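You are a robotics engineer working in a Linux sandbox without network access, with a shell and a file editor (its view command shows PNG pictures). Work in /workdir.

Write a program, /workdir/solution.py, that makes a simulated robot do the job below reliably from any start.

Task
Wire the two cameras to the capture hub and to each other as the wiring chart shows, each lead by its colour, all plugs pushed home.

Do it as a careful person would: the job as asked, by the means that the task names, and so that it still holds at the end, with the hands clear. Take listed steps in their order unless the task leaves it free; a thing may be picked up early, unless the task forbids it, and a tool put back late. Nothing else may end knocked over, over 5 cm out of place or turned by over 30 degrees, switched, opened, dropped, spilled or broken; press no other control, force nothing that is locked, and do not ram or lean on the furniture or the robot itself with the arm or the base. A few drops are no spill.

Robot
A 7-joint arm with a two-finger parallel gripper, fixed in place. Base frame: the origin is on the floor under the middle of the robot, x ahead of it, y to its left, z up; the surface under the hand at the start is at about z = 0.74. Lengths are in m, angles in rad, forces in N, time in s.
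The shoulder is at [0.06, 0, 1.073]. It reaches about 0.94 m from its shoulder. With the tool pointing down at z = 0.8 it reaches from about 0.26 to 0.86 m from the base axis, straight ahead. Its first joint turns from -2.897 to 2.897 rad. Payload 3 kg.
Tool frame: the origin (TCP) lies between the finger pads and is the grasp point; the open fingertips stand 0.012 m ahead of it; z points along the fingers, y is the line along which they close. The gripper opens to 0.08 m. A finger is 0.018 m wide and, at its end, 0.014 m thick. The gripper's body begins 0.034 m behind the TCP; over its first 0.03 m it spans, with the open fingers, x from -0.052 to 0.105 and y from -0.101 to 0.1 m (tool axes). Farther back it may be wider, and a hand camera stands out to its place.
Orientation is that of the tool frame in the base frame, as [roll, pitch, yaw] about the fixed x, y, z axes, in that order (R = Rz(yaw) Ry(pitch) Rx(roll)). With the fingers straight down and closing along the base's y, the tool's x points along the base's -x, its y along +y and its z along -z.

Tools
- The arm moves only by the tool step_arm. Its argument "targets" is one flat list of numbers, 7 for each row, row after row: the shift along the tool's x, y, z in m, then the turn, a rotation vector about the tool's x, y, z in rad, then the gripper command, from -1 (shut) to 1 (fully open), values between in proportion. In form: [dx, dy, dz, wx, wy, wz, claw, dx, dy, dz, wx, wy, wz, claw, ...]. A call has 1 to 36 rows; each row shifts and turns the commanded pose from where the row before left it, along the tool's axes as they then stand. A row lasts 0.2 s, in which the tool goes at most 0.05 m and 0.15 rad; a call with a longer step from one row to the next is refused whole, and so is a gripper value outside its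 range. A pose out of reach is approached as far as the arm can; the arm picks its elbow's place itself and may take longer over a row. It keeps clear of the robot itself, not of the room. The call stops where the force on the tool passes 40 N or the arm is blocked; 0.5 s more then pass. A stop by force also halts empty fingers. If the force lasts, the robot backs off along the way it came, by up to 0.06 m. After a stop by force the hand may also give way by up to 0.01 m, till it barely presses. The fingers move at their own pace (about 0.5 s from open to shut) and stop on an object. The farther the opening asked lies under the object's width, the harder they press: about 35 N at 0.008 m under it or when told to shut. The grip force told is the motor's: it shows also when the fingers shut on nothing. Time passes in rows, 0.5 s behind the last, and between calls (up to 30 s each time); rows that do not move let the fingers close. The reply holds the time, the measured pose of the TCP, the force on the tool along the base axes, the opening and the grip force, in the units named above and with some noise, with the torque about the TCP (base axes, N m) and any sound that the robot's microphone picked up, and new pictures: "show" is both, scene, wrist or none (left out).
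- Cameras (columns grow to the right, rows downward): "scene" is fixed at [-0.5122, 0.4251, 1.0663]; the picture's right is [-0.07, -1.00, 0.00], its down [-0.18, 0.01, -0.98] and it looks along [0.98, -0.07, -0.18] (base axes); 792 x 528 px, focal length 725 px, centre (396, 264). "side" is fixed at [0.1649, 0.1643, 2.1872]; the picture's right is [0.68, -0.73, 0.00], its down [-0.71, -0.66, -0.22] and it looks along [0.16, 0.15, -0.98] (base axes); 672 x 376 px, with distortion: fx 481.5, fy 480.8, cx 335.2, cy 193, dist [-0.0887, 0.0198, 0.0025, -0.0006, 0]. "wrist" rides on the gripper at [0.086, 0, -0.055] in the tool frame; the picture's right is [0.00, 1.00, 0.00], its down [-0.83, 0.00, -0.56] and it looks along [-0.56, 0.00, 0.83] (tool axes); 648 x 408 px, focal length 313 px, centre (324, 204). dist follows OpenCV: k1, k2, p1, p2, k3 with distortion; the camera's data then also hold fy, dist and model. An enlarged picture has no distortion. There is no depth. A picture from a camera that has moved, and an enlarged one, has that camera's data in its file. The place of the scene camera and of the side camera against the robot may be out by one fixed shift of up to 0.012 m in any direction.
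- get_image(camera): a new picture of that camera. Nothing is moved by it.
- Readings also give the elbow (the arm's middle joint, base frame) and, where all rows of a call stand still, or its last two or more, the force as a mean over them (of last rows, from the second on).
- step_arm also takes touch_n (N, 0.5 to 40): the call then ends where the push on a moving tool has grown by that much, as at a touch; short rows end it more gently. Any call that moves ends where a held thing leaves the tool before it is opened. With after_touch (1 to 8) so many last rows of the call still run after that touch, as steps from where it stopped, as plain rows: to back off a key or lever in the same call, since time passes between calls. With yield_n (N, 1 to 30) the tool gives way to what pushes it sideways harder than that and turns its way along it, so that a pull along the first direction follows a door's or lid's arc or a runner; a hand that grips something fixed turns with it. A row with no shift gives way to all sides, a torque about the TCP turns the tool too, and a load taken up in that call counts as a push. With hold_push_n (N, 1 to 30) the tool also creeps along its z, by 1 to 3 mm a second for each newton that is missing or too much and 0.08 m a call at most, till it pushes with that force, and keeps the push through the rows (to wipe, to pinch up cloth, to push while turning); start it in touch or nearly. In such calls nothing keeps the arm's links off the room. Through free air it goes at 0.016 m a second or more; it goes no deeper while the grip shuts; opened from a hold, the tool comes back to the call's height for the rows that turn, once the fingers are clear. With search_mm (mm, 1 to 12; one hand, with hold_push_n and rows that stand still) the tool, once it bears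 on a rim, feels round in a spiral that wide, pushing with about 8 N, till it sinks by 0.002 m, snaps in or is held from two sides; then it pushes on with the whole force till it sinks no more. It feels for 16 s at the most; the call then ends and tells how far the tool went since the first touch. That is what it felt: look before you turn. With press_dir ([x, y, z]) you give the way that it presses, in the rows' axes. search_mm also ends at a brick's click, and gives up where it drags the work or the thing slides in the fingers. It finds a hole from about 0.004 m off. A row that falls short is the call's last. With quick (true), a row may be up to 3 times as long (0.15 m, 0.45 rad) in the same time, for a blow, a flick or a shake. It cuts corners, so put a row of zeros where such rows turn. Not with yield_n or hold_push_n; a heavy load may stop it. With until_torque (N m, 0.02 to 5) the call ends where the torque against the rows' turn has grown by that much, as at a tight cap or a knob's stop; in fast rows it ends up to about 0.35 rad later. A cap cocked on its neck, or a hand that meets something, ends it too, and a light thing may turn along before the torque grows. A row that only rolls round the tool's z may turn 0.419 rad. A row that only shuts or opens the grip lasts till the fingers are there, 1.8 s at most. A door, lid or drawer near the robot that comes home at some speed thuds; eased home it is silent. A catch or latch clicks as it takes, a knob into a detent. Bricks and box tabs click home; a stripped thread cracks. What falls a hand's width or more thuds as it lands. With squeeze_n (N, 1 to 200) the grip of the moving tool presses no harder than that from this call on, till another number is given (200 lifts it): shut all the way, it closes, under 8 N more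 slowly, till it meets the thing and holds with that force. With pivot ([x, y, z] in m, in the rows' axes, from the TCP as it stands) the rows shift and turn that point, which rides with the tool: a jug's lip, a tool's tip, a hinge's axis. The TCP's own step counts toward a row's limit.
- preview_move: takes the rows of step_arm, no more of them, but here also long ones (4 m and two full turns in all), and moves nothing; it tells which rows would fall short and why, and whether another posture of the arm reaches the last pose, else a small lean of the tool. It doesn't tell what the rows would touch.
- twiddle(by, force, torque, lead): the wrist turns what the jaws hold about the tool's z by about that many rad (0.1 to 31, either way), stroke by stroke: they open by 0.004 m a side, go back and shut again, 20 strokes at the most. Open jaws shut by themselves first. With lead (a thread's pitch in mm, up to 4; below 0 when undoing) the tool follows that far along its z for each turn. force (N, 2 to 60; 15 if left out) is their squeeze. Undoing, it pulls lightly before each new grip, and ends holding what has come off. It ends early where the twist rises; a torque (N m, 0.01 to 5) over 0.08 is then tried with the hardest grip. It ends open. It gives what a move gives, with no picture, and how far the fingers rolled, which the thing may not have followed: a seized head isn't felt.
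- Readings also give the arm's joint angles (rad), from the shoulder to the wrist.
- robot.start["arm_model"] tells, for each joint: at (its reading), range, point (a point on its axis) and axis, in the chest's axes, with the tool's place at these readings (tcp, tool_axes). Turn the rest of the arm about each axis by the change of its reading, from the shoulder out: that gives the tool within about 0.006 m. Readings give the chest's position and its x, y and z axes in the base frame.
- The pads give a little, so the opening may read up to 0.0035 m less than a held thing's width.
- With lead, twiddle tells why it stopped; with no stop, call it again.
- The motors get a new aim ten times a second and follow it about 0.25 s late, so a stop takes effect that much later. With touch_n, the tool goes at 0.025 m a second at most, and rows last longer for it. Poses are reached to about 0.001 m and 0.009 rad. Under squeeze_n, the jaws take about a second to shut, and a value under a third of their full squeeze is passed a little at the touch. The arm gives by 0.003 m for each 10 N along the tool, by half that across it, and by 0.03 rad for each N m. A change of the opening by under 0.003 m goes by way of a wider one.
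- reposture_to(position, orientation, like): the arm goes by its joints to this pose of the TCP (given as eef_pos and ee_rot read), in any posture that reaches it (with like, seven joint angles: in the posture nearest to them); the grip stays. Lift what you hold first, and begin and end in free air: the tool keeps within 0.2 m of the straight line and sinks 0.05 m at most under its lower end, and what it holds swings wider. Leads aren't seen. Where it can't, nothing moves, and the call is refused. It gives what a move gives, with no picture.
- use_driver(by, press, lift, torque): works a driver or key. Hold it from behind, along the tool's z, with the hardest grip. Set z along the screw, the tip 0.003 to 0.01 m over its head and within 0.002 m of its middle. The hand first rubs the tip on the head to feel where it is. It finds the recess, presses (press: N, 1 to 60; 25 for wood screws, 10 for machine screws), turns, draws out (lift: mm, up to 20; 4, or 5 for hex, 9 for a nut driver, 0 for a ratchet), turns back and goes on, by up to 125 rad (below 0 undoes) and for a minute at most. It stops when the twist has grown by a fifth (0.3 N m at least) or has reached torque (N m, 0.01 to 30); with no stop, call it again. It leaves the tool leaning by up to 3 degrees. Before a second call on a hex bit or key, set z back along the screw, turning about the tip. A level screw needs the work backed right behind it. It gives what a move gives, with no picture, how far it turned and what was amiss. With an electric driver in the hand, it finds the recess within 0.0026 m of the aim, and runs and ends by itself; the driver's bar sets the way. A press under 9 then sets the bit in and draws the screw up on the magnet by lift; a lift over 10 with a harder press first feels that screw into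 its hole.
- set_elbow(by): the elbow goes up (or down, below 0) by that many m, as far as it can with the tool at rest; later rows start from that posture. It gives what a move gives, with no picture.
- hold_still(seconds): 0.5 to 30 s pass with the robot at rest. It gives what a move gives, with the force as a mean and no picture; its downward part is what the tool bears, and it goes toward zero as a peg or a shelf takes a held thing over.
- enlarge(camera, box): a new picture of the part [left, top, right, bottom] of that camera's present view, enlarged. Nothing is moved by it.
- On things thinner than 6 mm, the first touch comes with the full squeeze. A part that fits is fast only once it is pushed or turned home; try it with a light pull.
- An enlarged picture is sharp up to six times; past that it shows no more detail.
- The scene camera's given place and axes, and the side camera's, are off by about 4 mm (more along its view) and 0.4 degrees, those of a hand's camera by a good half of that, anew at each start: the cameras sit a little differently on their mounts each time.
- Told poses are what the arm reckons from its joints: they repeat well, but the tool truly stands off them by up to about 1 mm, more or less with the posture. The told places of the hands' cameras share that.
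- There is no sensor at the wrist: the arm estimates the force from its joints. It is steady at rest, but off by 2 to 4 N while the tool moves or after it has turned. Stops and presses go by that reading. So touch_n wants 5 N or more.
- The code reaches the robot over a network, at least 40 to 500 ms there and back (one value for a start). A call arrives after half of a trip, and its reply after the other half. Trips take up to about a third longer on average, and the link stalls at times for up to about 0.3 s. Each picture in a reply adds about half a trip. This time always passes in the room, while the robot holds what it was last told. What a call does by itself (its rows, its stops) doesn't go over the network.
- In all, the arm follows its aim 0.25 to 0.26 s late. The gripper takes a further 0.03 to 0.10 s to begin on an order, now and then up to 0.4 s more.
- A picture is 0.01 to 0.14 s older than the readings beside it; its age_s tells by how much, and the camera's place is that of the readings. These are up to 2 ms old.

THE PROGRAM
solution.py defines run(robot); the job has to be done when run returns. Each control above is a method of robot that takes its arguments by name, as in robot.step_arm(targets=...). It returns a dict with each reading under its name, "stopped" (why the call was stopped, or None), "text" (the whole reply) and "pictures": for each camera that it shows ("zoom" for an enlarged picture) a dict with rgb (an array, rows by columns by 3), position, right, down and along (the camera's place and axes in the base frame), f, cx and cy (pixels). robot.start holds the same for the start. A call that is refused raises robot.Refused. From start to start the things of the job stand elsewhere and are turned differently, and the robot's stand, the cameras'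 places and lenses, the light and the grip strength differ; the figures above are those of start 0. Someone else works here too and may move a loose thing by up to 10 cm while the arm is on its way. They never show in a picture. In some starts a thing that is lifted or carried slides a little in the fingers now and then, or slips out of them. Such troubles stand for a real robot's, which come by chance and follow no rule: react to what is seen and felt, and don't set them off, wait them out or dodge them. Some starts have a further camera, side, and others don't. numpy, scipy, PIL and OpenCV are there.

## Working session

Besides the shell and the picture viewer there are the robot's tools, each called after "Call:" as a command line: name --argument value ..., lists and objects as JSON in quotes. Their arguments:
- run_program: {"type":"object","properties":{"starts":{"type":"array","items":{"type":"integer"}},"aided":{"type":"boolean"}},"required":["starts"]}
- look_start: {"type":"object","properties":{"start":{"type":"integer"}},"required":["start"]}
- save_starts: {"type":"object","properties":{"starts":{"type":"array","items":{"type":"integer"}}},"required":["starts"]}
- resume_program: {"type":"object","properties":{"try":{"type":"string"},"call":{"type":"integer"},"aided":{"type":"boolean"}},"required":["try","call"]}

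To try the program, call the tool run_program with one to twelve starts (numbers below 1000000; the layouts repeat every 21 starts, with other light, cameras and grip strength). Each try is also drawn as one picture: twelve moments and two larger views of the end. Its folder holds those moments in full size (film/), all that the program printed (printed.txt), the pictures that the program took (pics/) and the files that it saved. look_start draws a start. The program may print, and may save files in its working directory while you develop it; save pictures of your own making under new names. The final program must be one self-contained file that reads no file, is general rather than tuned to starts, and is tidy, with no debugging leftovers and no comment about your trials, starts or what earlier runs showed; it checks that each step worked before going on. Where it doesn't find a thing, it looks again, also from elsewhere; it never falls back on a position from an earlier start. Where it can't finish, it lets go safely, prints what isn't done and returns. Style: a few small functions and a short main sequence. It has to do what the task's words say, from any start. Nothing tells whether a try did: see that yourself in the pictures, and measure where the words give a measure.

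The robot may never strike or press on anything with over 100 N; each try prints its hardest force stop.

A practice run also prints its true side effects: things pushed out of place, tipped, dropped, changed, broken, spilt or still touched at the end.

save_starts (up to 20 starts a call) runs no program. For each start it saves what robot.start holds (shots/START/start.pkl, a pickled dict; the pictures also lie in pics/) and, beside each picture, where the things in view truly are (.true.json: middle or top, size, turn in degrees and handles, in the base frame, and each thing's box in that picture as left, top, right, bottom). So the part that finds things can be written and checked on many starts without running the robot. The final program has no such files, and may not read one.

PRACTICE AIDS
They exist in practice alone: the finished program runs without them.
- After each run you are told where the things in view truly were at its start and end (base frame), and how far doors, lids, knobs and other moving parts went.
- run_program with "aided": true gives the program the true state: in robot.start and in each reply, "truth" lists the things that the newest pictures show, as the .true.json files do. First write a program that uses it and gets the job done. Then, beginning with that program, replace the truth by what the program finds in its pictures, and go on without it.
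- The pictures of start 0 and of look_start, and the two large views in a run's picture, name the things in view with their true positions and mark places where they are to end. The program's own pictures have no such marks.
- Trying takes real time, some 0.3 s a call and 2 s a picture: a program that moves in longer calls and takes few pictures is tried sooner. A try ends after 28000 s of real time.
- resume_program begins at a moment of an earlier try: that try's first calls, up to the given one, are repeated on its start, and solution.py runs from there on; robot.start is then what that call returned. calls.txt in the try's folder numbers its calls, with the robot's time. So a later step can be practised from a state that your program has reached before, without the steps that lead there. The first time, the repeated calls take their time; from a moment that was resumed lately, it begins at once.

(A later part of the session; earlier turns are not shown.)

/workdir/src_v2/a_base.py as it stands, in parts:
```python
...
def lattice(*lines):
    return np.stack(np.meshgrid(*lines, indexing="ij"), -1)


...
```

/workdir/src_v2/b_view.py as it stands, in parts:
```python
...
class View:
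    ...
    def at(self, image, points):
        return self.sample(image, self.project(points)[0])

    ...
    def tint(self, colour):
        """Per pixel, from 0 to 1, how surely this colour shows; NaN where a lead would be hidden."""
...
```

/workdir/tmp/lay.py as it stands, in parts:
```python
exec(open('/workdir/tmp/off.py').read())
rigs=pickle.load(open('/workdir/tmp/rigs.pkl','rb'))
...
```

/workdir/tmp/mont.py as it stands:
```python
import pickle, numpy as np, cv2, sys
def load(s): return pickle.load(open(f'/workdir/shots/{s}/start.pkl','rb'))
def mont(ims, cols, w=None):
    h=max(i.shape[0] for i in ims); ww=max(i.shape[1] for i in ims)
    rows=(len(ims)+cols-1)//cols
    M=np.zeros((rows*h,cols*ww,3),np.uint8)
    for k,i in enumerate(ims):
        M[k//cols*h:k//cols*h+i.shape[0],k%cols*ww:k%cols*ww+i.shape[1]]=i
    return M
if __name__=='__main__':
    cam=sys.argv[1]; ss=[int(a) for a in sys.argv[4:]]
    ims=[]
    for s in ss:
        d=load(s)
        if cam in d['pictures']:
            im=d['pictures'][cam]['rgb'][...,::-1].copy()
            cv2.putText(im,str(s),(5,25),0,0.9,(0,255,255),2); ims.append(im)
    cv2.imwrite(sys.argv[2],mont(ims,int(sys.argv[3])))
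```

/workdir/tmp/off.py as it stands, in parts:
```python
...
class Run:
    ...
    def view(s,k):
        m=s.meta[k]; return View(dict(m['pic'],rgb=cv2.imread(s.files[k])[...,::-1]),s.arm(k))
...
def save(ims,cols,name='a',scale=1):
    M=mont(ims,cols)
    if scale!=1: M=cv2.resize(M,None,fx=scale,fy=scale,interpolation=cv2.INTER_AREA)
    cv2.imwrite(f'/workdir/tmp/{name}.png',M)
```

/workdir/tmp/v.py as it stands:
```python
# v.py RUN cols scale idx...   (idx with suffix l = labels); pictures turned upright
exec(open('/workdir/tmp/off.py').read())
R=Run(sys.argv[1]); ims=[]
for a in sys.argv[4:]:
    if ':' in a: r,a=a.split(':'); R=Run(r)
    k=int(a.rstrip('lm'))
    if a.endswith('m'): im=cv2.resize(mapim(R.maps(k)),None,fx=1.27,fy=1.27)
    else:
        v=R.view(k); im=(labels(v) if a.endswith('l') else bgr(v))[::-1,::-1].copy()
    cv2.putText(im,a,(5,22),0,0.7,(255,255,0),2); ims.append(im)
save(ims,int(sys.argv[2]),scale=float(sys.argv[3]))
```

Call:
run_program --starts '[21,22,23,24,25,26,27,28,29,30,31,32]' --aided true

```text
start 21: the program ran to its end; ended at 31 s after 24 calls; force stops 0; side effects: none; picture: runs/011_start21/film.png
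truly, at the start (base frame, m): red lead middle [0.238, 0.6, 0.743]; red plug middle [0.223, 0.702, 0.746], turned -18.0 degrees; red plug middle [0.311, 0.674, 0.746], turned -18.0 degrees; blue lead middle [0.212, 0.508, 0.744]; blue plug middle [0.238, 0.613, 0.746], turned -44.0 degrees; blue plug middle [0.319, 0.538, 0.746], turned -46.0 degrees; yellow lead middle [0.309, 0.4, 0.743]; yellow plug middle [0.306, 0.579, 0.746], turned -50.0 degrees; yellow plug middle [0.486, 0.37, 0.746], turned -49.0 degrees; green lead middle [0.456, 0.157, 0.743]; green plug middle [0.512, 0.251, 0.746], turned -61.0 degrees; green plug middle [0.565, 0.155, 0.746], turned -61.0 degrees; black lead middle [0.74, 0.068, 0.743]; black plug middle [0.707, 0.166, 0.746], turned -8.0 degrees; black plug middle [0.798, 0.153, 0.746], turned -8.0 degrees
truly, at the end (base frame, m): red lead middle [0.238, 0.6, 0.743]; red plug middle [0.223, 0.702, 0.746], turned -18.0 degrees; red plug middle [0.311, 0.674, 0.746], turned -18.0 degrees; blue lead middle [0.212, 0.508, 0.744]; blue plug middle [0.238, 0.613, 0.746], turned -44.0 degrees; blue plug middle [0.319, 0.538, 0.746], turned -46.0 degrees; yellow lead middle [0.309, 0.4, 0.743]; yellow plug middle [0.306, 0.579, 0.746], turned -50.0 degrees; yellow plug middle [0.486, 0.37, 0.746], turned -49.0 degrees; green lead middle [0.456, 0.157, 0.743]; green plug middle [0.512, 0.251, 0.746], turned -61.0 degrees; green plug middle [0.565, 0.155, 0.746], turned -61.0 degrees; black lead middle [0.74, 0.068, 0.743]; black plug middle [0.707, 0.166, 0.746], turned -8.0 degrees; black plug middle [0.798, 0.153, 0.746], turned -8.0 degrees; lens module middle [0.825, -0.044, 0.754], turned -45.0 degrees

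start 22: the program ran to its end; ended at 31 s after 24 calls; force stops 0; side effects: none; picture: runs/011_start22/film.png
truly, at the start (base frame, m): red lead middle [0.049, 0.715, 0.743]; red plug middle [0.102, 0.803, 0.746], turned -57.0 degrees; red plug middle [0.152, 0.725, 0.746], turned -57.0 degrees; blue lead middle [0.152, 0.601, 0.743]; blue plug middle [0.201, 0.7, 0.746], turned -57.0 degrees; blue plug middle [0.262, 0.608, 0.746], turned -57.0 degrees; yellow lead middle [0.462, 0.381, 0.743]; yellow plug middle [0.411, 0.553, 0.746], turned -34.0 degrees; yellow plug middle [0.641, 0.401, 0.746], turned -33.0 degrees; green lead middle [0.595, 0.303, 0.744]; green plug middle [0.576, 0.411, 0.746], turned -19.0 degrees; green plug middle [0.679, 0.373, 0.746], turned -19.0 degrees; black lead middle [0.614, 0.206, 0.744]; black plug middle [0.676, 0.298, 0.746], turned -57.0 degrees; black plug middle [0.713, 0.2, 0.746], turned -63.0 degrees
truly, at the end (base frame, m): red lead middle [0.049, 0.715, 0.743]; red plug middle [0.102, 0.803, 0.746], turned -57.0 degrees; red plug middle [0.152, 0.725, 0.746], turned -57.0 degrees; blue lead middle [0.152, 0.601, 0.743]; blue plug middle [0.201, 0.7, 0.746], turned -57.0 degrees; blue plug middle [0.262, 0.608, 0.746], turned -57.0 degrees; yellow lead middle [0.462, 0.381, 0.743]; yellow plug middle [0.411, 0.553, 0.746], turned -34.0 degrees; yellow plug middle [0.641, 0.401, 0.746], turned -33.0 degrees; green lead middle [0.595, 0.303, 0.744]; green plug middle [0.576, 0.411, 0.746], turned -19.0 degrees; green plug middle [0.679, 0.373, 0.746], turned -19.0 degrees; black lead middle [0.614, 0.206, 0.744]; black plug middle [0.676, 0.298, 0.746], turned -57.0 degrees; black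 plug middle [0.713, 0.2, 0.746], turned -63.0 degrees; lens module middle [0.825, 0.097, 0.754], turned -45.0 degrees

start 23: the program ran to its end; ended at 30 s after 24 calls; force stops 0; side effects: none; picture: runs/011_start23/film.png
truly, at the start (base frame, m): red lead middle [-0.023, 0.637, 0.741]; red plug middle [0.021, 0.73, 0.746], turned -51.0 degrees; red plug middle [0.078, 0.658, 0.746], turned -51.0 degrees; blue lead middle [0.229, 0.593, 0.743]; blue plug middle [0.252, 0.701, 0.746], turned -42.0 degrees; blue plug middle [0.334, 0.627, 0.746], turned -42.0 degrees; yellow lead middle [0.323, 0.409, 0.743]; yellow plug middle [0.273, 0.582, 0.746], turned -34.0 degrees; yellow plug middle [0.501, 0.427, 0.746], turned -34.0 degrees; green lead middle [0.387, 0.272, 0.743]; green plug middle [0.401, 0.38, 0.746], turned -37.0 degrees; green plug middle [0.488, 0.313, 0.746], turned -37.0 degrees; black lead middle [0.68, 0.25, 0.743]; black plug middle [0.663, 0.351, 0.746], turned -17.0 degrees; black plug middle [0.751, 0.325, 0.746], turned -17.0 degrees
truly, at the end (base frame, m): red lead middle [-0.023, 0.637, 0.741]; red plug middle [0.021, 0.73, 0.746], turned -51.0 degrees; red plug middle [0.078, 0.658, 0.746], turned -51.0 degrees; blue lead middle [0.229, 0.593, 0.743]; blue plug middle [0.252, 0.701, 0.746], turned -42.0 degrees; blue plug middle [0.334, 0.627, 0.746], turned -42.0 degrees; yellow lead middle [0.323, 0.409, 0.743]; yellow plug middle [0.273, 0.582, 0.746], turned -34.0 degrees; yellow plug middle [0.501, 0.427, 0.746], turned -34.0 degrees; green lead middle [0.387, 0.272, 0.743]; green plug middle [0.401, 0.38, 0.746], turned -37.0 degrees; green plug middle [0.488, 0.313, 0.746], turned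 -37.0 degrees; black lead middle [0.68, 0.25, 0.743]; black plug middle [0.663, 0.351, 0.746], turned -17.0 degrees; black plug middle [0.751, 0.325, 0.746], turned -17.0 degrees; lens module middle [0.79, 0.062, 0.754], turned -45.0 degrees

start 24: the program ran to its end; ended at 34 s after 24 calls; force stops 0; side effects: none; picture: runs/011_start24/film.png
truly, at the start (base frame, m): red lead middle [0.148, 0.631, 0.742]; red plug middle [0.12, 0.73, 0.746], turned -10.0 degrees; red plug middle [0.21, 0.714, 0.746], turned -10.0 degrees; blue lead middle [0.287, 0.67, 0.743]; blue plug middle [0.307, 0.778, 0.746], turned -40.0 degrees; blue plug middle [0.391, 0.707, 0.746], turned -40.0 degrees; yellow lead middle [0.39, 0.457, 0.743]; yellow plug middle [0.389, 0.637, 0.746], turned -50.0 degrees; yellow plug middle [0.567, 0.426, 0.746], turned -50.0 degrees; green lead middle [0.635, 0.348, 0.743]; green plug middle [0.656, 0.455, 0.746], turned -41.0 degrees; green plug middle [0.739, 0.383, 0.746], turned -41.0 degrees; black lead middle [0.715, 0.127, 0.743]; black plug middle [0.682, 0.224, 0.746], turned -8.0 degrees; black plug middle [0.773, 0.212, 0.746], turned -8.0 degrees
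truly, at the end (base frame, m): red lead middle [0.148, 0.631, 0.742]; red plug middle [0.12, 0.73, 0.746], turned -10.0 degrees; red plug middle [0.21, 0.714, 0.746], turned -10.0 degrees; blue lead middle [0.287, 0.67, 0.743]; blue plug middle [0.307, 0.778, 0.746], turned -40.0 degrees; blue plug middle [0.391, 0.707, 0.746], turned -40.0 degrees; yellow lead middle [0.39, 0.457, 0.743]; yellow plug middle [0.389, 0.637, 0.746], turned -50.0 degrees; yellow plug middle [0.567, 0.426, 0.746], turned -50.0 degrees; green lead middle [0.635, 0.348, 0.743]; green plug middle [0.656, 0.455, 0.746], turned -41.0 degrees; green plug middle [0.739, 0.383, 0.746], turned -41.0 degrees; black lead middle [0.715, 0.127, 0.743]; black plug middle [0.682, 0.224, 0.746], turned -8.0 degrees; black plug middle [0.773, 0.212, 0.746], turned -8.0 degrees; lens module middle [0.896, 0.097, 0.754], turned -45.0 degrees

start 25: the program ran to its end; ended at 30 s after 24 calls; force stops 0; side effects: none; picture: runs/011_start25/film.png
truly, at the start (base frame, m): red lead middle [0.054, 0.588, 0.742]; red plug middle [0.076, 0.689, 0.746], turned -39.0 degrees; red plug middle [0.148, 0.631, 0.746], turned -39.0 degrees; blue lead middle [0.163, 0.643, 0.743]; blue plug middle [0.21, 0.743, 0.746], turned -55.0 degrees; blue plug middle [0.273, 0.653, 0.746], turned -55.0 degrees; yellow lead middle [0.282, 0.386, 0.742]; yellow plug middle [0.251, 0.564, 0.746], turned -40.0 degrees; yellow plug middle [0.462, 0.385, 0.746], turned -40.0 degrees; green lead middle [0.468, 0.251, 0.743]; green plug middle [0.507, 0.354, 0.746], turned -51.0 degrees; green plug middle [0.577, 0.268, 0.746], turned -51.0 degrees; black lead middle [0.655, 0.293, 0.743]; black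 plug middle [0.728, 0.365, 0.746], turned -72.0 degrees; black plug middle [0.757, 0.278, 0.746], turned -72.0 degrees
truly, at the end (base frame, m): red lead middle [0.054, 0.588, 0.742]; red plug middle [0.076, 0.689, 0.746], turned -39.0 degrees; red plug middle [0.148, 0.631, 0.746], turned -39.0 degrees; blue lead middle [0.163, 0.643, 0.743]; blue plug middle [0.21, 0.743, 0.746], turned -55.0 degrees; blue plug middle [0.273, 0.653, 0.746], turned -55.0 degrees; yellow lead middle [0.282, 0.386, 0.742]; yellow plug middle [0.251, 0.564, 0.746], turned -40.0 degrees; yellow plug middle [0.462, 0.385, 0.746], turned -40.0 degrees; green lead middle [0.468, 0.251, 0.743]; green plug middle [0.507, 0.354, 0.746], turned -51.0 degrees; green plug middle [0.577, 0.268, 0.746], turned -51.0 degrees; black lead middle [0.655, 0.293, 0.743]; black plug middle [0.728, 0.365, 0.746], turned -72.0 degrees; black plug middle [0.757, 0.278, 0.746], turned -72.0 degrees; lens module middle [0.79, 0.062, 0.754], turned -45.0 degrees

start 26: the program ran to its end; ended at 27 s after 24 calls; force stops 0; side effects: none; picture: runs/011_start26/film.png
truly, at the start (base frame, m): red lead middle [0.111, 0.62, 0.743]; red plug middle [0.127, 0.722, 0.746], turned -35.0 degrees; red plug middle [0.202, 0.669, 0.746], turned -35.0 degrees; blue lead middle [0.212, 0.68, 0.743]; blue plug middle [0.232, 0.788, 0.746], turned -41.0 degrees; blue plug middle [0.315, 0.716, 0.746], turned -40.0 degrees; yellow lead middle [0.316, 0.445, 0.743]; yellow plug middle [0.315, 0.624, 0.746], turned -50.0 degrees; yellow plug middle [0.493, 0.414, 0.746], turned -50.0 degrees; green lead middle [0.522, 0.231, 0.743]; green plug middle [0.508, 0.339, 0.746], turned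 -23.0 degrees; green plug middle [0.61, 0.297, 0.746], turned -22.0 degrees; black lead middle [0.655, 0.256, 0.743]; black plug middle [0.724, 0.335, 0.746], turned -71.0 degrees; black plug middle [0.754, 0.248, 0.746], turned -71.0 degrees
truly, at the end (base frame, m): red lead middle [0.111, 0.62, 0.743]; red plug middle [0.127, 0.722, 0.746], turned -35.0 degrees; red plug middle [0.202, 0.669, 0.746], turned -35.0 degrees; blue lead middle [0.212, 0.68, 0.743]; blue plug middle [0.232, 0.788, 0.746], turned -41.0 degrees; blue plug middle [0.315, 0.716, 0.746], turned -40.0 degrees; yellow lead middle [0.316, 0.445, 0.743]; yellow plug middle [0.315, 0.624, 0.746], turned -50.0 degrees; yellow plug middle [0.493, 0.414, 0.746], turned -50.0 degrees; green lead middle [0.522, 0.231, 0.743]; green plug middle [0.508, 0.339, 0.746], turned -23.0 degrees; green plug middle [0.61, 0.297, 0.746], turned -22.0 degrees; black lead middle [0.655, 0.256, 0.743]; black plug middle [0.724, 0.335, 0.746], turned -71.0 degrees; black plug middle [0.754, 0.248, 0.746], turned -71.0 degrees; lens module middle [0.825, 0.097, 0.754], turned -45.0 degrees

start 27: the program ran to its end; ended at 42 s after 24 calls; force stops 0; side effects: none; picture: runs/011_start27/film.png
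truly, at the start (base frame, m): red lead middle [0.284, 0.601, 0.743]; red plug middle [0.296, 0.704, 0.746], turned -33.0 degrees; red plug middle [0.373, 0.654, 0.746], turned -33.0 degrees; blue lead middle [0.24, 0.389, 0.742]; blue plug middle [0.279, 0.492, 0.746], turned -51.0 degrees; blue plug middle [0.348, 0.407, 0.747], turned -51.0 degrees; yellow lead middle [0.374, 0.313, 0.743]; yellow plug middle [0.389, 0.493, 0.746], turned -55.0 degrees; yellow plug middle [0.547, 0.267, 0.746], turned -55.0 degrees; green lead middle [0.543, 0.225, 0.743]; green plug middle [0.606, 0.315, 0.746], turned -65.0 degrees; green plug middle [0.652, 0.215, 0.746], turned -65.0 degrees; black lead middle [0.705, 0.181, 0.743]; black plug middle [0.782, 0.256, 0.746], turned -78.0 degrees; black plug middle [0.802, 0.166, 0.746], turned -78.0 degrees
truly, at the end (base frame, m): red lead middle [0.284, 0.601, 0.743]; red plug middle [0.296, 0.704, 0.746], turned -33.0 degrees; red plug middle [0.373, 0.654, 0.746], turned -33.0 degrees; blue lead middle [0.24, 0.389, 0.742]; blue plug middle [0.279, 0.492, 0.746], turned -51.0 degrees; blue plug middle [0.348, 0.407, 0.747], turned -51.0 degrees; yellow lead middle [0.374, 0.313, 0.743]; yellow plug middle [0.389, 0.493, 0.746], turned -55.0 degrees; yellow plug middle [0.547, 0.267, 0.746], turned -55.0 degrees; green lead middle [0.543, 0.225, 0.743]; green plug middle [0.606, 0.315, 0.746], turned -65.0 degrees; green plug middle [0.652, 0.215, 0.746], turned -65.0 degrees; black lead middle [0.705, 0.181, 0.743]; black plug middle [0.782, 0.256, 0.746], turned -78.0 degrees; black plug middle [0.802, 0.166, 0.746], turned -78.0 degrees; lens module middle [0.896, -0.044, 0.754], turned -45.0 degrees

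start 28: the program ran to its end; ended at 30 s after 24 calls; force stops 0; side effects: none; picture: runs/011_start28/film.png
truly, at the start (base frame, m): red lead middle [0.123, 0.704, 0.743]; red plug middle [0.109, 0.806, 0.746], turned -18.0 degrees; red plug middle [0.196, 0.777, 0.746], turned -18.0 degrees; blue lead middle [0.132, 0.399, 0.738]; blue plug middle [0.123, 0.509, 0.746], turned -26.0 degrees; blue plug middle [0.222, 0.461, 0.746], turned -26.0 degrees; yellow lead middle [0.307, 0.395, 0.743]; yellow plug middle [0.279, 0.573, 0.746], turned -41.0 degrees; yellow plug middle [0.486, 0.391, 0.746], turned -41.0 degrees; green lead middle [0.496, 0.205, 0.743]; green plug middle [0.504, 0.314, 0.746], turned -34.0 degrees; green plug middle [0.595, 0.253, 0.746], turned -34.0 degrees; black lead middle [0.635, 0.235, 0.747]; black plug middle [0.699, 0.317, 0.746], turned -65.0 degrees; black plug middle [0.737, 0.233, 0.746], turned -65.0 degrees
truly, at the end (base frame, m): red lead middle [0.123, 0.704, 0.743]; red plug middle [0.109, 0.806, 0.746], turned -18.0 degrees; red plug middle [0.196, 0.777, 0.746], turned -18.0 degrees; blue lead middle [0.132, 0.399, 0.738]; blue plug middle [0.123, 0.509, 0.746], turned -26.0 degrees; blue plug middle [0.222, 0.461, 0.746], turned -26.0 degrees; yellow lead middle [0.307, 0.395, 0.743]; yellow plug middle [0.279, 0.573, 0.746], turned -41.0 degrees; yellow plug middle [0.486, 0.391, 0.746], turned -41.0 degrees; green lead middle [0.496, 0.205, 0.743]; green plug middle [0.504, 0.314, 0.746], turned -34.0 degrees; green plug middle [0.595, 0.253, 0.746], turned -34.0 degrees; black lead middle [0.635, 0.235, 0.747]; black plug middle [0.699, 0.317, 0.746], turned -65.0 degrees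; black plug middle [0.737, 0.233, 0.746], turned -65.0 degrees; lens module middle [0.755, 0.026, 0.754], turned -45.0 degrees

start 29: the program ran to its end; ended at 32 s after 24 calls; force stops 0; side effects: none; picture: runs/011_start29/film.png
truly, at the start (base frame, m): red lead middle [0.305, 0.695, 0.743]; red plug middle [0.326, 0.784, 0.746], turned -30.0 degrees; red plug middle [0.406, 0.738, 0.746], turned -30.0 degrees; blue lead middle [0.245, 0.531, 0.743]; blue plug middle [0.277, 0.636, 0.746], turned -47.0 degrees; blue plug middle [0.352, 0.556, 0.746], turned -47.0 degrees; yellow lead middle [0.391, 0.355, 0.743]; yellow plug middle [0.381, 0.535, 0.746], turned -47.0 degrees; yellow plug middle [0.57, 0.333, 0.746], turned -48.0 degrees; green lead middle [0.572, 0.284, 0.743]; green plug middle [0.555, 0.392, 0.746], turned -21.0 degrees; green plug middle [0.658, 0.352, 0.746], turned -21.0 degrees; black lead middle [0.735, 0.151, 0.743]; black plug middle [0.796, 0.234, 0.746], turned -63.0 degrees; black plug middle [0.838, 0.153, 0.746], turned -63.0 degrees
truly, at the end (base frame, m): red lead middle [0.305, 0.695, 0.743]; red plug middle [0.326, 0.784, 0.746], turned -30.0 degrees; red plug middle [0.406, 0.738, 0.746], turned -30.0 degrees; blue lead middle [0.245, 0.531, 0.743]; blue plug middle [0.277, 0.636, 0.746], turned -47.0 degrees; blue plug middle [0.352, 0.556, 0.746], turned -47.0 degrees; yellow lead middle [0.391, 0.355, 0.743]; yellow plug middle [0.381, 0.535, 0.746], turned -47.0 degrees; yellow plug middle [0.57, 0.333, 0.746], turned -48.0 degrees; green lead middle [0.572, 0.284, 0.743]; green plug middle [0.555, 0.392, 0.746], turned -21.0 degrees; green plug middle [0.658, 0.352, 0.746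], turned -21.0 degrees; black lead middle [0.735, 0.151, 0.743]; black plug middle [0.796, 0.234, 0.746], turned -63.0 degrees; black plug middle [0.838, 0.153, 0.746], turned -63.0 degrees; lens module middle [0.896, 0.026, 0.754], turned -45.0 degrees

start 30: the program ran to its end; ended at 31 s after 24 calls; force stops 0; side effects: none; picture: runs/011_start30/film.png
truly, at the start (base frame, m): red lead middle [0.089, 0.58, 0.743]; red plug middle [0.111, 0.681, 0.746], turned -38.0 degrees; red plug middle [0.183, 0.624, 0.746], turned -38.0 degrees; blue lead middle [0.214, 0.598, 0.745]; blue plug middle [0.189, 0.7, 0.746], turned -12.0 degrees; blue plug middle [0.297, 0.677, 0.746], turned -12.0 degrees; yellow lead middle [0.323, 0.432, 0.743]; yellow plug middle [0.293, 0.61, 0.746], turned -41.0 degrees; yellow plug middle [0.502, 0.43, 0.746], turned -41.0 degrees; green lead middle [0.484, 0.199, 0.743]; green plug middle [0.46, 0.306, 0.746], turned -18.0 degrees; green plug middle [0.565, 0.273, 0.746], turned -18.0 degrees; black lead middle [0.722, 0.178, 0.743]; black plug middle [0.689, 0.276, 0.746], turned -8.0 degrees; black plug middle [0.781, 0.264, 0.746], turned -8.0 degrees
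truly, at the end (base frame, m): red lead middle [0.089, 0.58, 0.743]; red plug middle [0.111, 0.681, 0.746], turned -38.0 degrees; red plug middle [0.183, 0.624, 0.746], turned -38.0 degrees; blue lead middle [0.214, 0.598, 0.745]; blue plug middle [0.189, 0.7, 0.746], turned -12.0 degrees; blue plug middle [0.297, 0.677, 0.746], turned -12.0 degrees; yellow lead middle [0.323, 0.432, 0.743]; yellow plug middle [0.293, 0.61, 0.746], turned -41.0 degrees; yellow plug middle [0.502, 0.43, 0.746], turned -41.0 degrees; green lead middle [0.484, 0.199, 0.743]; green plug middle [0.46, 0.306, 0.746], turned -18.0 degrees; green plug middle [0.565, 0.273, 0.746], turned -18.0 degrees; black lead middle [0.722, 0.178, 0.743]; black plug middle [0.689, 0.276, 0.746], turned -8.0 degrees; black plug middle [0.781, 0.264, 0.746], turned -8.0 degrees; lens module middle [0.79, 0.062, 0.754], turned -45.0 degrees

start 31: the program ran to its end; ended at 37 s after 24 calls; force stops 0; side effects: none; picture: runs/011_start31/film.png
truly, at the start (base frame, m): red lead middle [0.084, 0.601, 0.74]; red plug middle [0.061, 0.701, 0.746], turned -13.0 degrees; red plug middle [0.15, 0.68, 0.746], turned -13.0 degrees; blue lead middle [0.229, 0.615, 0.744]; blue plug middle [0.277, 0.714, 0.746], turned -55.0 degrees; blue plug middle [0.338, 0.623, 0.746], turned -57.0 degrees; yellow lead middle [0.333, 0.511, 0.743]; yellow plug middle [0.314, 0.692, 0.746], turned -44.0 degrees; yellow plug middle [0.511, 0.498, 0.746], turned -44.0 degrees; green lead middle [0.422, 0.349, 0.743]; green plug middle [0.446, 0.455, 0.746], turned -43.0 degrees; green plug middle [0.527, 0.381, 0.746], turned -43.0 degrees; black lead middle [0.665, 0.316, 0.743]; black plug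 middle [0.668, 0.419, 0.746], turned -28.0 degrees; black plug middle [0.749, 0.376, 0.746], turned -28.0 degrees
truly, at the end (base frame, m): red lead middle [0.084, 0.601, 0.74]; red plug middle [0.061, 0.701, 0.746], turned -13.0 degrees; red plug middle [0.15, 0.68, 0.746], turned -13.0 degrees; blue lead middle [0.229, 0.615, 0.744]; blue plug middle [0.277, 0.714, 0.746], turned -55.0 degrees; blue plug middle [0.338, 0.623, 0.746], turned -57.0 degrees; yellow lead middle [0.333, 0.511, 0.743]; yellow plug middle [0.314, 0.692, 0.746], turned -44.0 degrees; yellow plug middle [0.511, 0.498, 0.746], turned -44.0 degrees; green lead middle [0.422, 0.349, 0.743]; green plug middle [0.446, 0.455, 0.746], turned -43.0 degrees; green plug middle [0.527, 0.381, 0.746], turned -43.0 degrees; black lead middle [0.665, 0.316, 0.743]; black plug middle [0.668, 0.419, 0.746], turned -28.0 degrees; black plug middle [0.749, 0.376, 0.746], turned -28.0 degrees; lens module middle [0.79, 0.132, 0.754], turned -45.0 degrees

start 32: the program ran to its end; ended at 27 s after 24 calls; force stops 0; side effects: none; picture: runs/011_start32/film.png
truly, at the start (base frame, m): red lead middle [0.317, 0.705, 0.743]; red plug middle [0.382, 0.784, 0.746], turned -66.0 degrees; red plug middle [0.42, 0.7, 0.746], turned -66.0 degrees; blue lead middle [0.357, 0.42, 0.746]; blue plug middle [0.356, 0.531, 0.746], turned -30.0 degrees; blue plug middle [0.451, 0.476, 0.746], turned -29.0 degrees; yellow lead middle [0.41, 0.423, 0.743]; yellow plug middle [0.385, 0.601, 0.746], turned -42.0 degrees; yellow plug middle [0.59, 0.416, 0.746], turned -42.0 degrees; green lead middle [0.635, 0.162, 0.743]; green plug middle [0.623, 0.271, 0.746], turned -24.0 degrees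; green plug middle [0.724, 0.226, 0.746], turned -24.0 degrees; black lead middle [0.766, 0.196, 0.743]; black plug middle [0.797, 0.301, 0.746], turned -52.0 degrees; black plug middle [0.854, 0.229, 0.746], turned -52.0 degrees
truly, at the end (base frame, m): red lead middle [0.317, 0.705, 0.743]; red plug middle [0.382, 0.784, 0.746], turned -66.0 degrees; red plug middle [0.42, 0.7, 0.746], turned -66.0 degrees; blue lead middle [0.357, 0.42, 0.746]; blue plug middle [0.356, 0.531, 0.746], turned -30.0 degrees; blue plug middle [0.451, 0.476, 0.746], turned -29.0 degrees; yellow lead middle [0.41, 0.423, 0.743]; yellow plug middle [0.385, 0.601, 0.746], turned -42.0 degrees; yellow plug middle [0.59, 0.416, 0.746], turned -42.0 degrees; green lead middle [0.635, 0.162, 0.743]; green plug middle [0.623, 0.271, 0.746], turned -24.0 degrees; green plug middle [0.724, 0.226, 0.746], turned -24.0 degrees; black lead middle [0.766, 0.196, 0.743]; black plug middle [0.797, 0.301, 0.746], turned -52.0 degrees; black plug middle [0.854, 0.229, 0.746], turned -52.0 degrees; lens module middle [0.931, -0.009, 0.754], turned -45.0 degrees
```

```bash
cd /workdir; grep -h view runs/011_start24/log.txt runs/011_start21/log.txt | cut -c1-110; for s in 21 22 23 24 25 26 27 28 29 30 31 32; do grep -hE 'calib|locate' runs/011_start$s/log.txt | awk '{$1="";$2="";printf "%s", $0} END {print ""}' | cut -c1-150; done; python tmp/v.py 011_start28 3 0.66 5 6 7 8 9 10 11
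```

```text
  18.7 c12 v6 view [-159.5 285.6 240.0 0.0 22.0 0.0] [1.5 0.8 0.6 0.0 -0.1 0.1]
  21.0 c14 v7 view [-235.0 270.0 270.0 0.0 3.0 0.0] [-0.0 -0.4 0.1 -0.2 -0.0 -0.0]
  23.5 c16 v8 view [-98.5 125.9 240.0 0.0 22.0 0.0] [0.7 0.4 -0.1 0.2 0.0 -0.1]
  26.0 c18 v9 view [-235.0 -20.0 270.0 0.0 3.0 0.0] [-0.7 0.4 0.6 -0.4 -0.1 0.2]
  28.5 c20 v10 view [-85.0 -170.0 240.0 0.0 22.0 0.0] [0.6 -0.3 -1.2 0.3 0.2 -0.1]
  31.2 c22 v11 view [-235.0 -310.0 270.0 0.0 3.0 0.0] [-0.5 1.1 1.7 0.0 0.2 -0.0]
  33.3 c24 v12 view [-132.4 -377.1 240.0 0.0 22.0 0.0] [0.1 0.5 -0.3 -0.3 -0.4 0.1]
  17.9 c12 v6 view [-85.0 330.0 240.0 0.0 22.0 0.0] [0.0 0.5 0.9 -0.2 -0.2 -0.0]
  19.9 c14 v7 view [-235.0 270.0 270.0 0.0 3.0 0.0] [0.2 -0.5 0.5 -0.1 0.2 0.4]
  22.2 c16 v8 view [-85.0 130.0 240.0 0.0 22.0 0.0] [1.1 0.0 0.0 0.0 -0.1 -0.4]
  24.5 c18 v9 view [-235.0 -20.0 270.0 0.0 3.0 0.0] [-0.4 0.0 0.6 0.3 -0.1 0.2]
  26.7 c20 v10 view [-85.0 -170.0 240.0 0.0 22.0 0.0] [-0.4 -0.4 -0.4 -0.2 0.4 -0.1]
  29.0 c22 v11 view [-235.0 -310.0 270.0 0.0 3.0 0.0] [-0.6 0.2 -0.4 0.3 -0.3 -0.3]
  31.0 c24 v12 view [-85.0 -400.0 240.0 0.0 22.0 0.0] [0.1 -0.9 -0.6 0.1 0.3 0.5]
  v2 calibrate_camera [-3.4 2.2 -0.5] q 0.70 white [1.05 1.01 0.94] (1.1s)  v5 locate_sockets [477.1 449.3 740.0 45.0 -0.0 0.0] q 0.94 (0.4s)
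  v2 calibrate_camera [ 1. -0.3 0.8] q 0.70 white [1.02 1.04 0.94] (0.8s)  v5 locate_sockets [478.0 590.2 740.0 45.0 -0.0 0.0] q 0.95 (0.4s)
  v2 calibrate_camera [-0.8 1. 2.1] q 0.68 white [0.98 1.02 1. ] (0.9s)  v5 locate_sockets [442.1 554.8 740.0 45.0 -0.0 0.0] q 0.90 (0.4s)
  v2 calibrate_camera [1.3 0. 3.5] q 0.69 white [1.03 1.01 0.96] (0.8s)  v5 locate_sockets [548.3 590.1 740.0 44.9 -0.0 0.0] q 0.82 (0.3s)
  v2 calibrate_camera [-1.5 -0.8 1.1] q 0.68 white [1.02 1.02 0.97] (0.9s)  v5 locate_sockets [442.2 554.7 740.0 45.0 -0.0 0.0] q 0.84 (0.4s)
  v2 calibrate_camera [-0.7 0.7 -1.1] q 0.68 white [1.03 1.02 0.95] (1.1s)  v5 locate_sockets [477.3 590.5 740.0 44.9 -0.0 0.0] q 0.91 (0.4s)
  v2 calibrate_camera [-1. 0.3 1. ] q 0.67 white [1.02 1.02 0.96] (0.9s)  v5 locate_sockets [548.4 448.4 740.0 45.1 -0.0 0.0] q 0.85 (0.4s)
  v2 calibrate_camera [3.7 3.7 0.4] q 0.69 white [1.1 1. 0.9] (1.0s)  v5 locate_sockets [406.7 519.3 740.0 45.0 -0.0 0.0] q 0.91 (0.4s)
  v2 calibrate_camera [-0.3 -2.6 5.7] q 0.68 white [1.02 1.02 0.96] (1.0s)  v5 locate_sockets [548.0 519.8 740.0 45.1 -0.0 0.0] q 0.88 (0.6s)
  v2 calibrate_camera [-2.9 -0.5 6.6] q 0.68 white [1.02 1.03 0.95] (0.9s)  v5 locate_sockets [442.5 555.8 740.0 45.0 -0.0 0.0] q 0.91 (0.4s)
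  v2 calibrate_camera [ 1.3 -2. -1. ] q 0.69 white [1. 1.03 0.97] (1.0s)  v5 locate_sockets [442.0 626.4 740.0 45.0 -0.0 0.0] q 0.97 (0.3s)
  v2 calibrate_camera [-0.9 1. 0.3] q 0.68 white [0.98 1.03 0.99] (0.9s)  v5 locate_sockets [583.8 483.9 740.0 44.9 -0.0 0.0] q 0.86 (0.4s)
```

View /workdir/tmp/a.png

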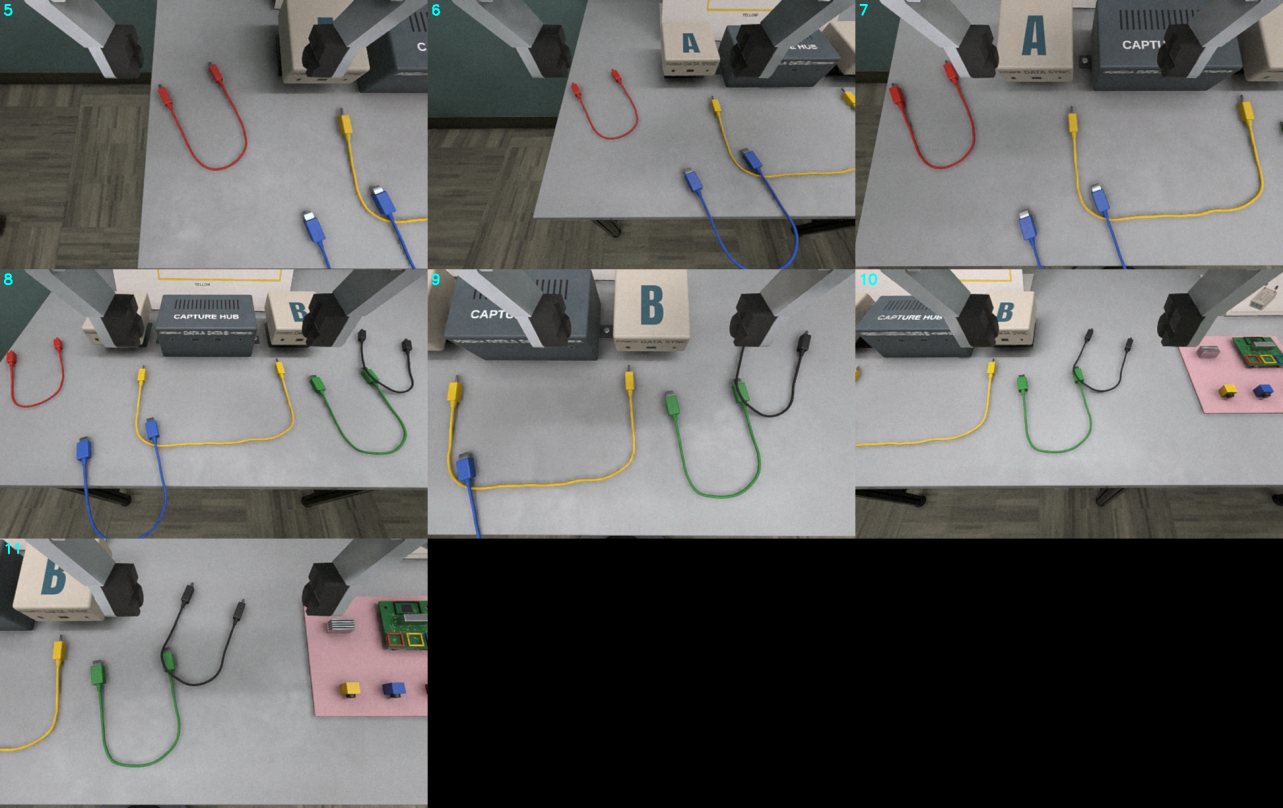

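```bash
cd /workdir && cat > tmp/ortho.py <<'EOF'
exec(open('/workdir/tmp/off.py').read())
G=lattice(np.arange(-0.31,0.10,0.0016),np.arange(-0.55,0.47,0.0016),[0.005])[:,:,0]
ims=[]
for s in sys.argv[1:]:
    R=Run(s); n=len(R.meta); V=[R.view(k) for k in range(n-7,n)]
    W=np.array([np.linalg.norm(G-v.eye,axis=2)**-1*np.isfinite(v.at(v.tint('red'),G)) for v in V]); b=W.argmax(0)
    I=np.array([np.stack([np.nan_to_num(v.at(v.rgb[...,k],G)) for k in (2,1,0)],-1) for v in V])
    im=np.take_along_axis(I,b[None,...,None],0)[0]*(W.max(0)>0)[...,None]
    im=np.clip(im,0,255).astype(np.uint8)[::-1,::-1].copy(); cv2.putText(im,s[-2:],(5,22),0,0.7,(255,255,0),2); ims.append(im)
save(ims,2)
EOF
python tmp/ortho.py $(for s in 21 22 23 25 26 27 29 30 31 32; do echo 011_start$s; done)
```

```text
(no output)
```

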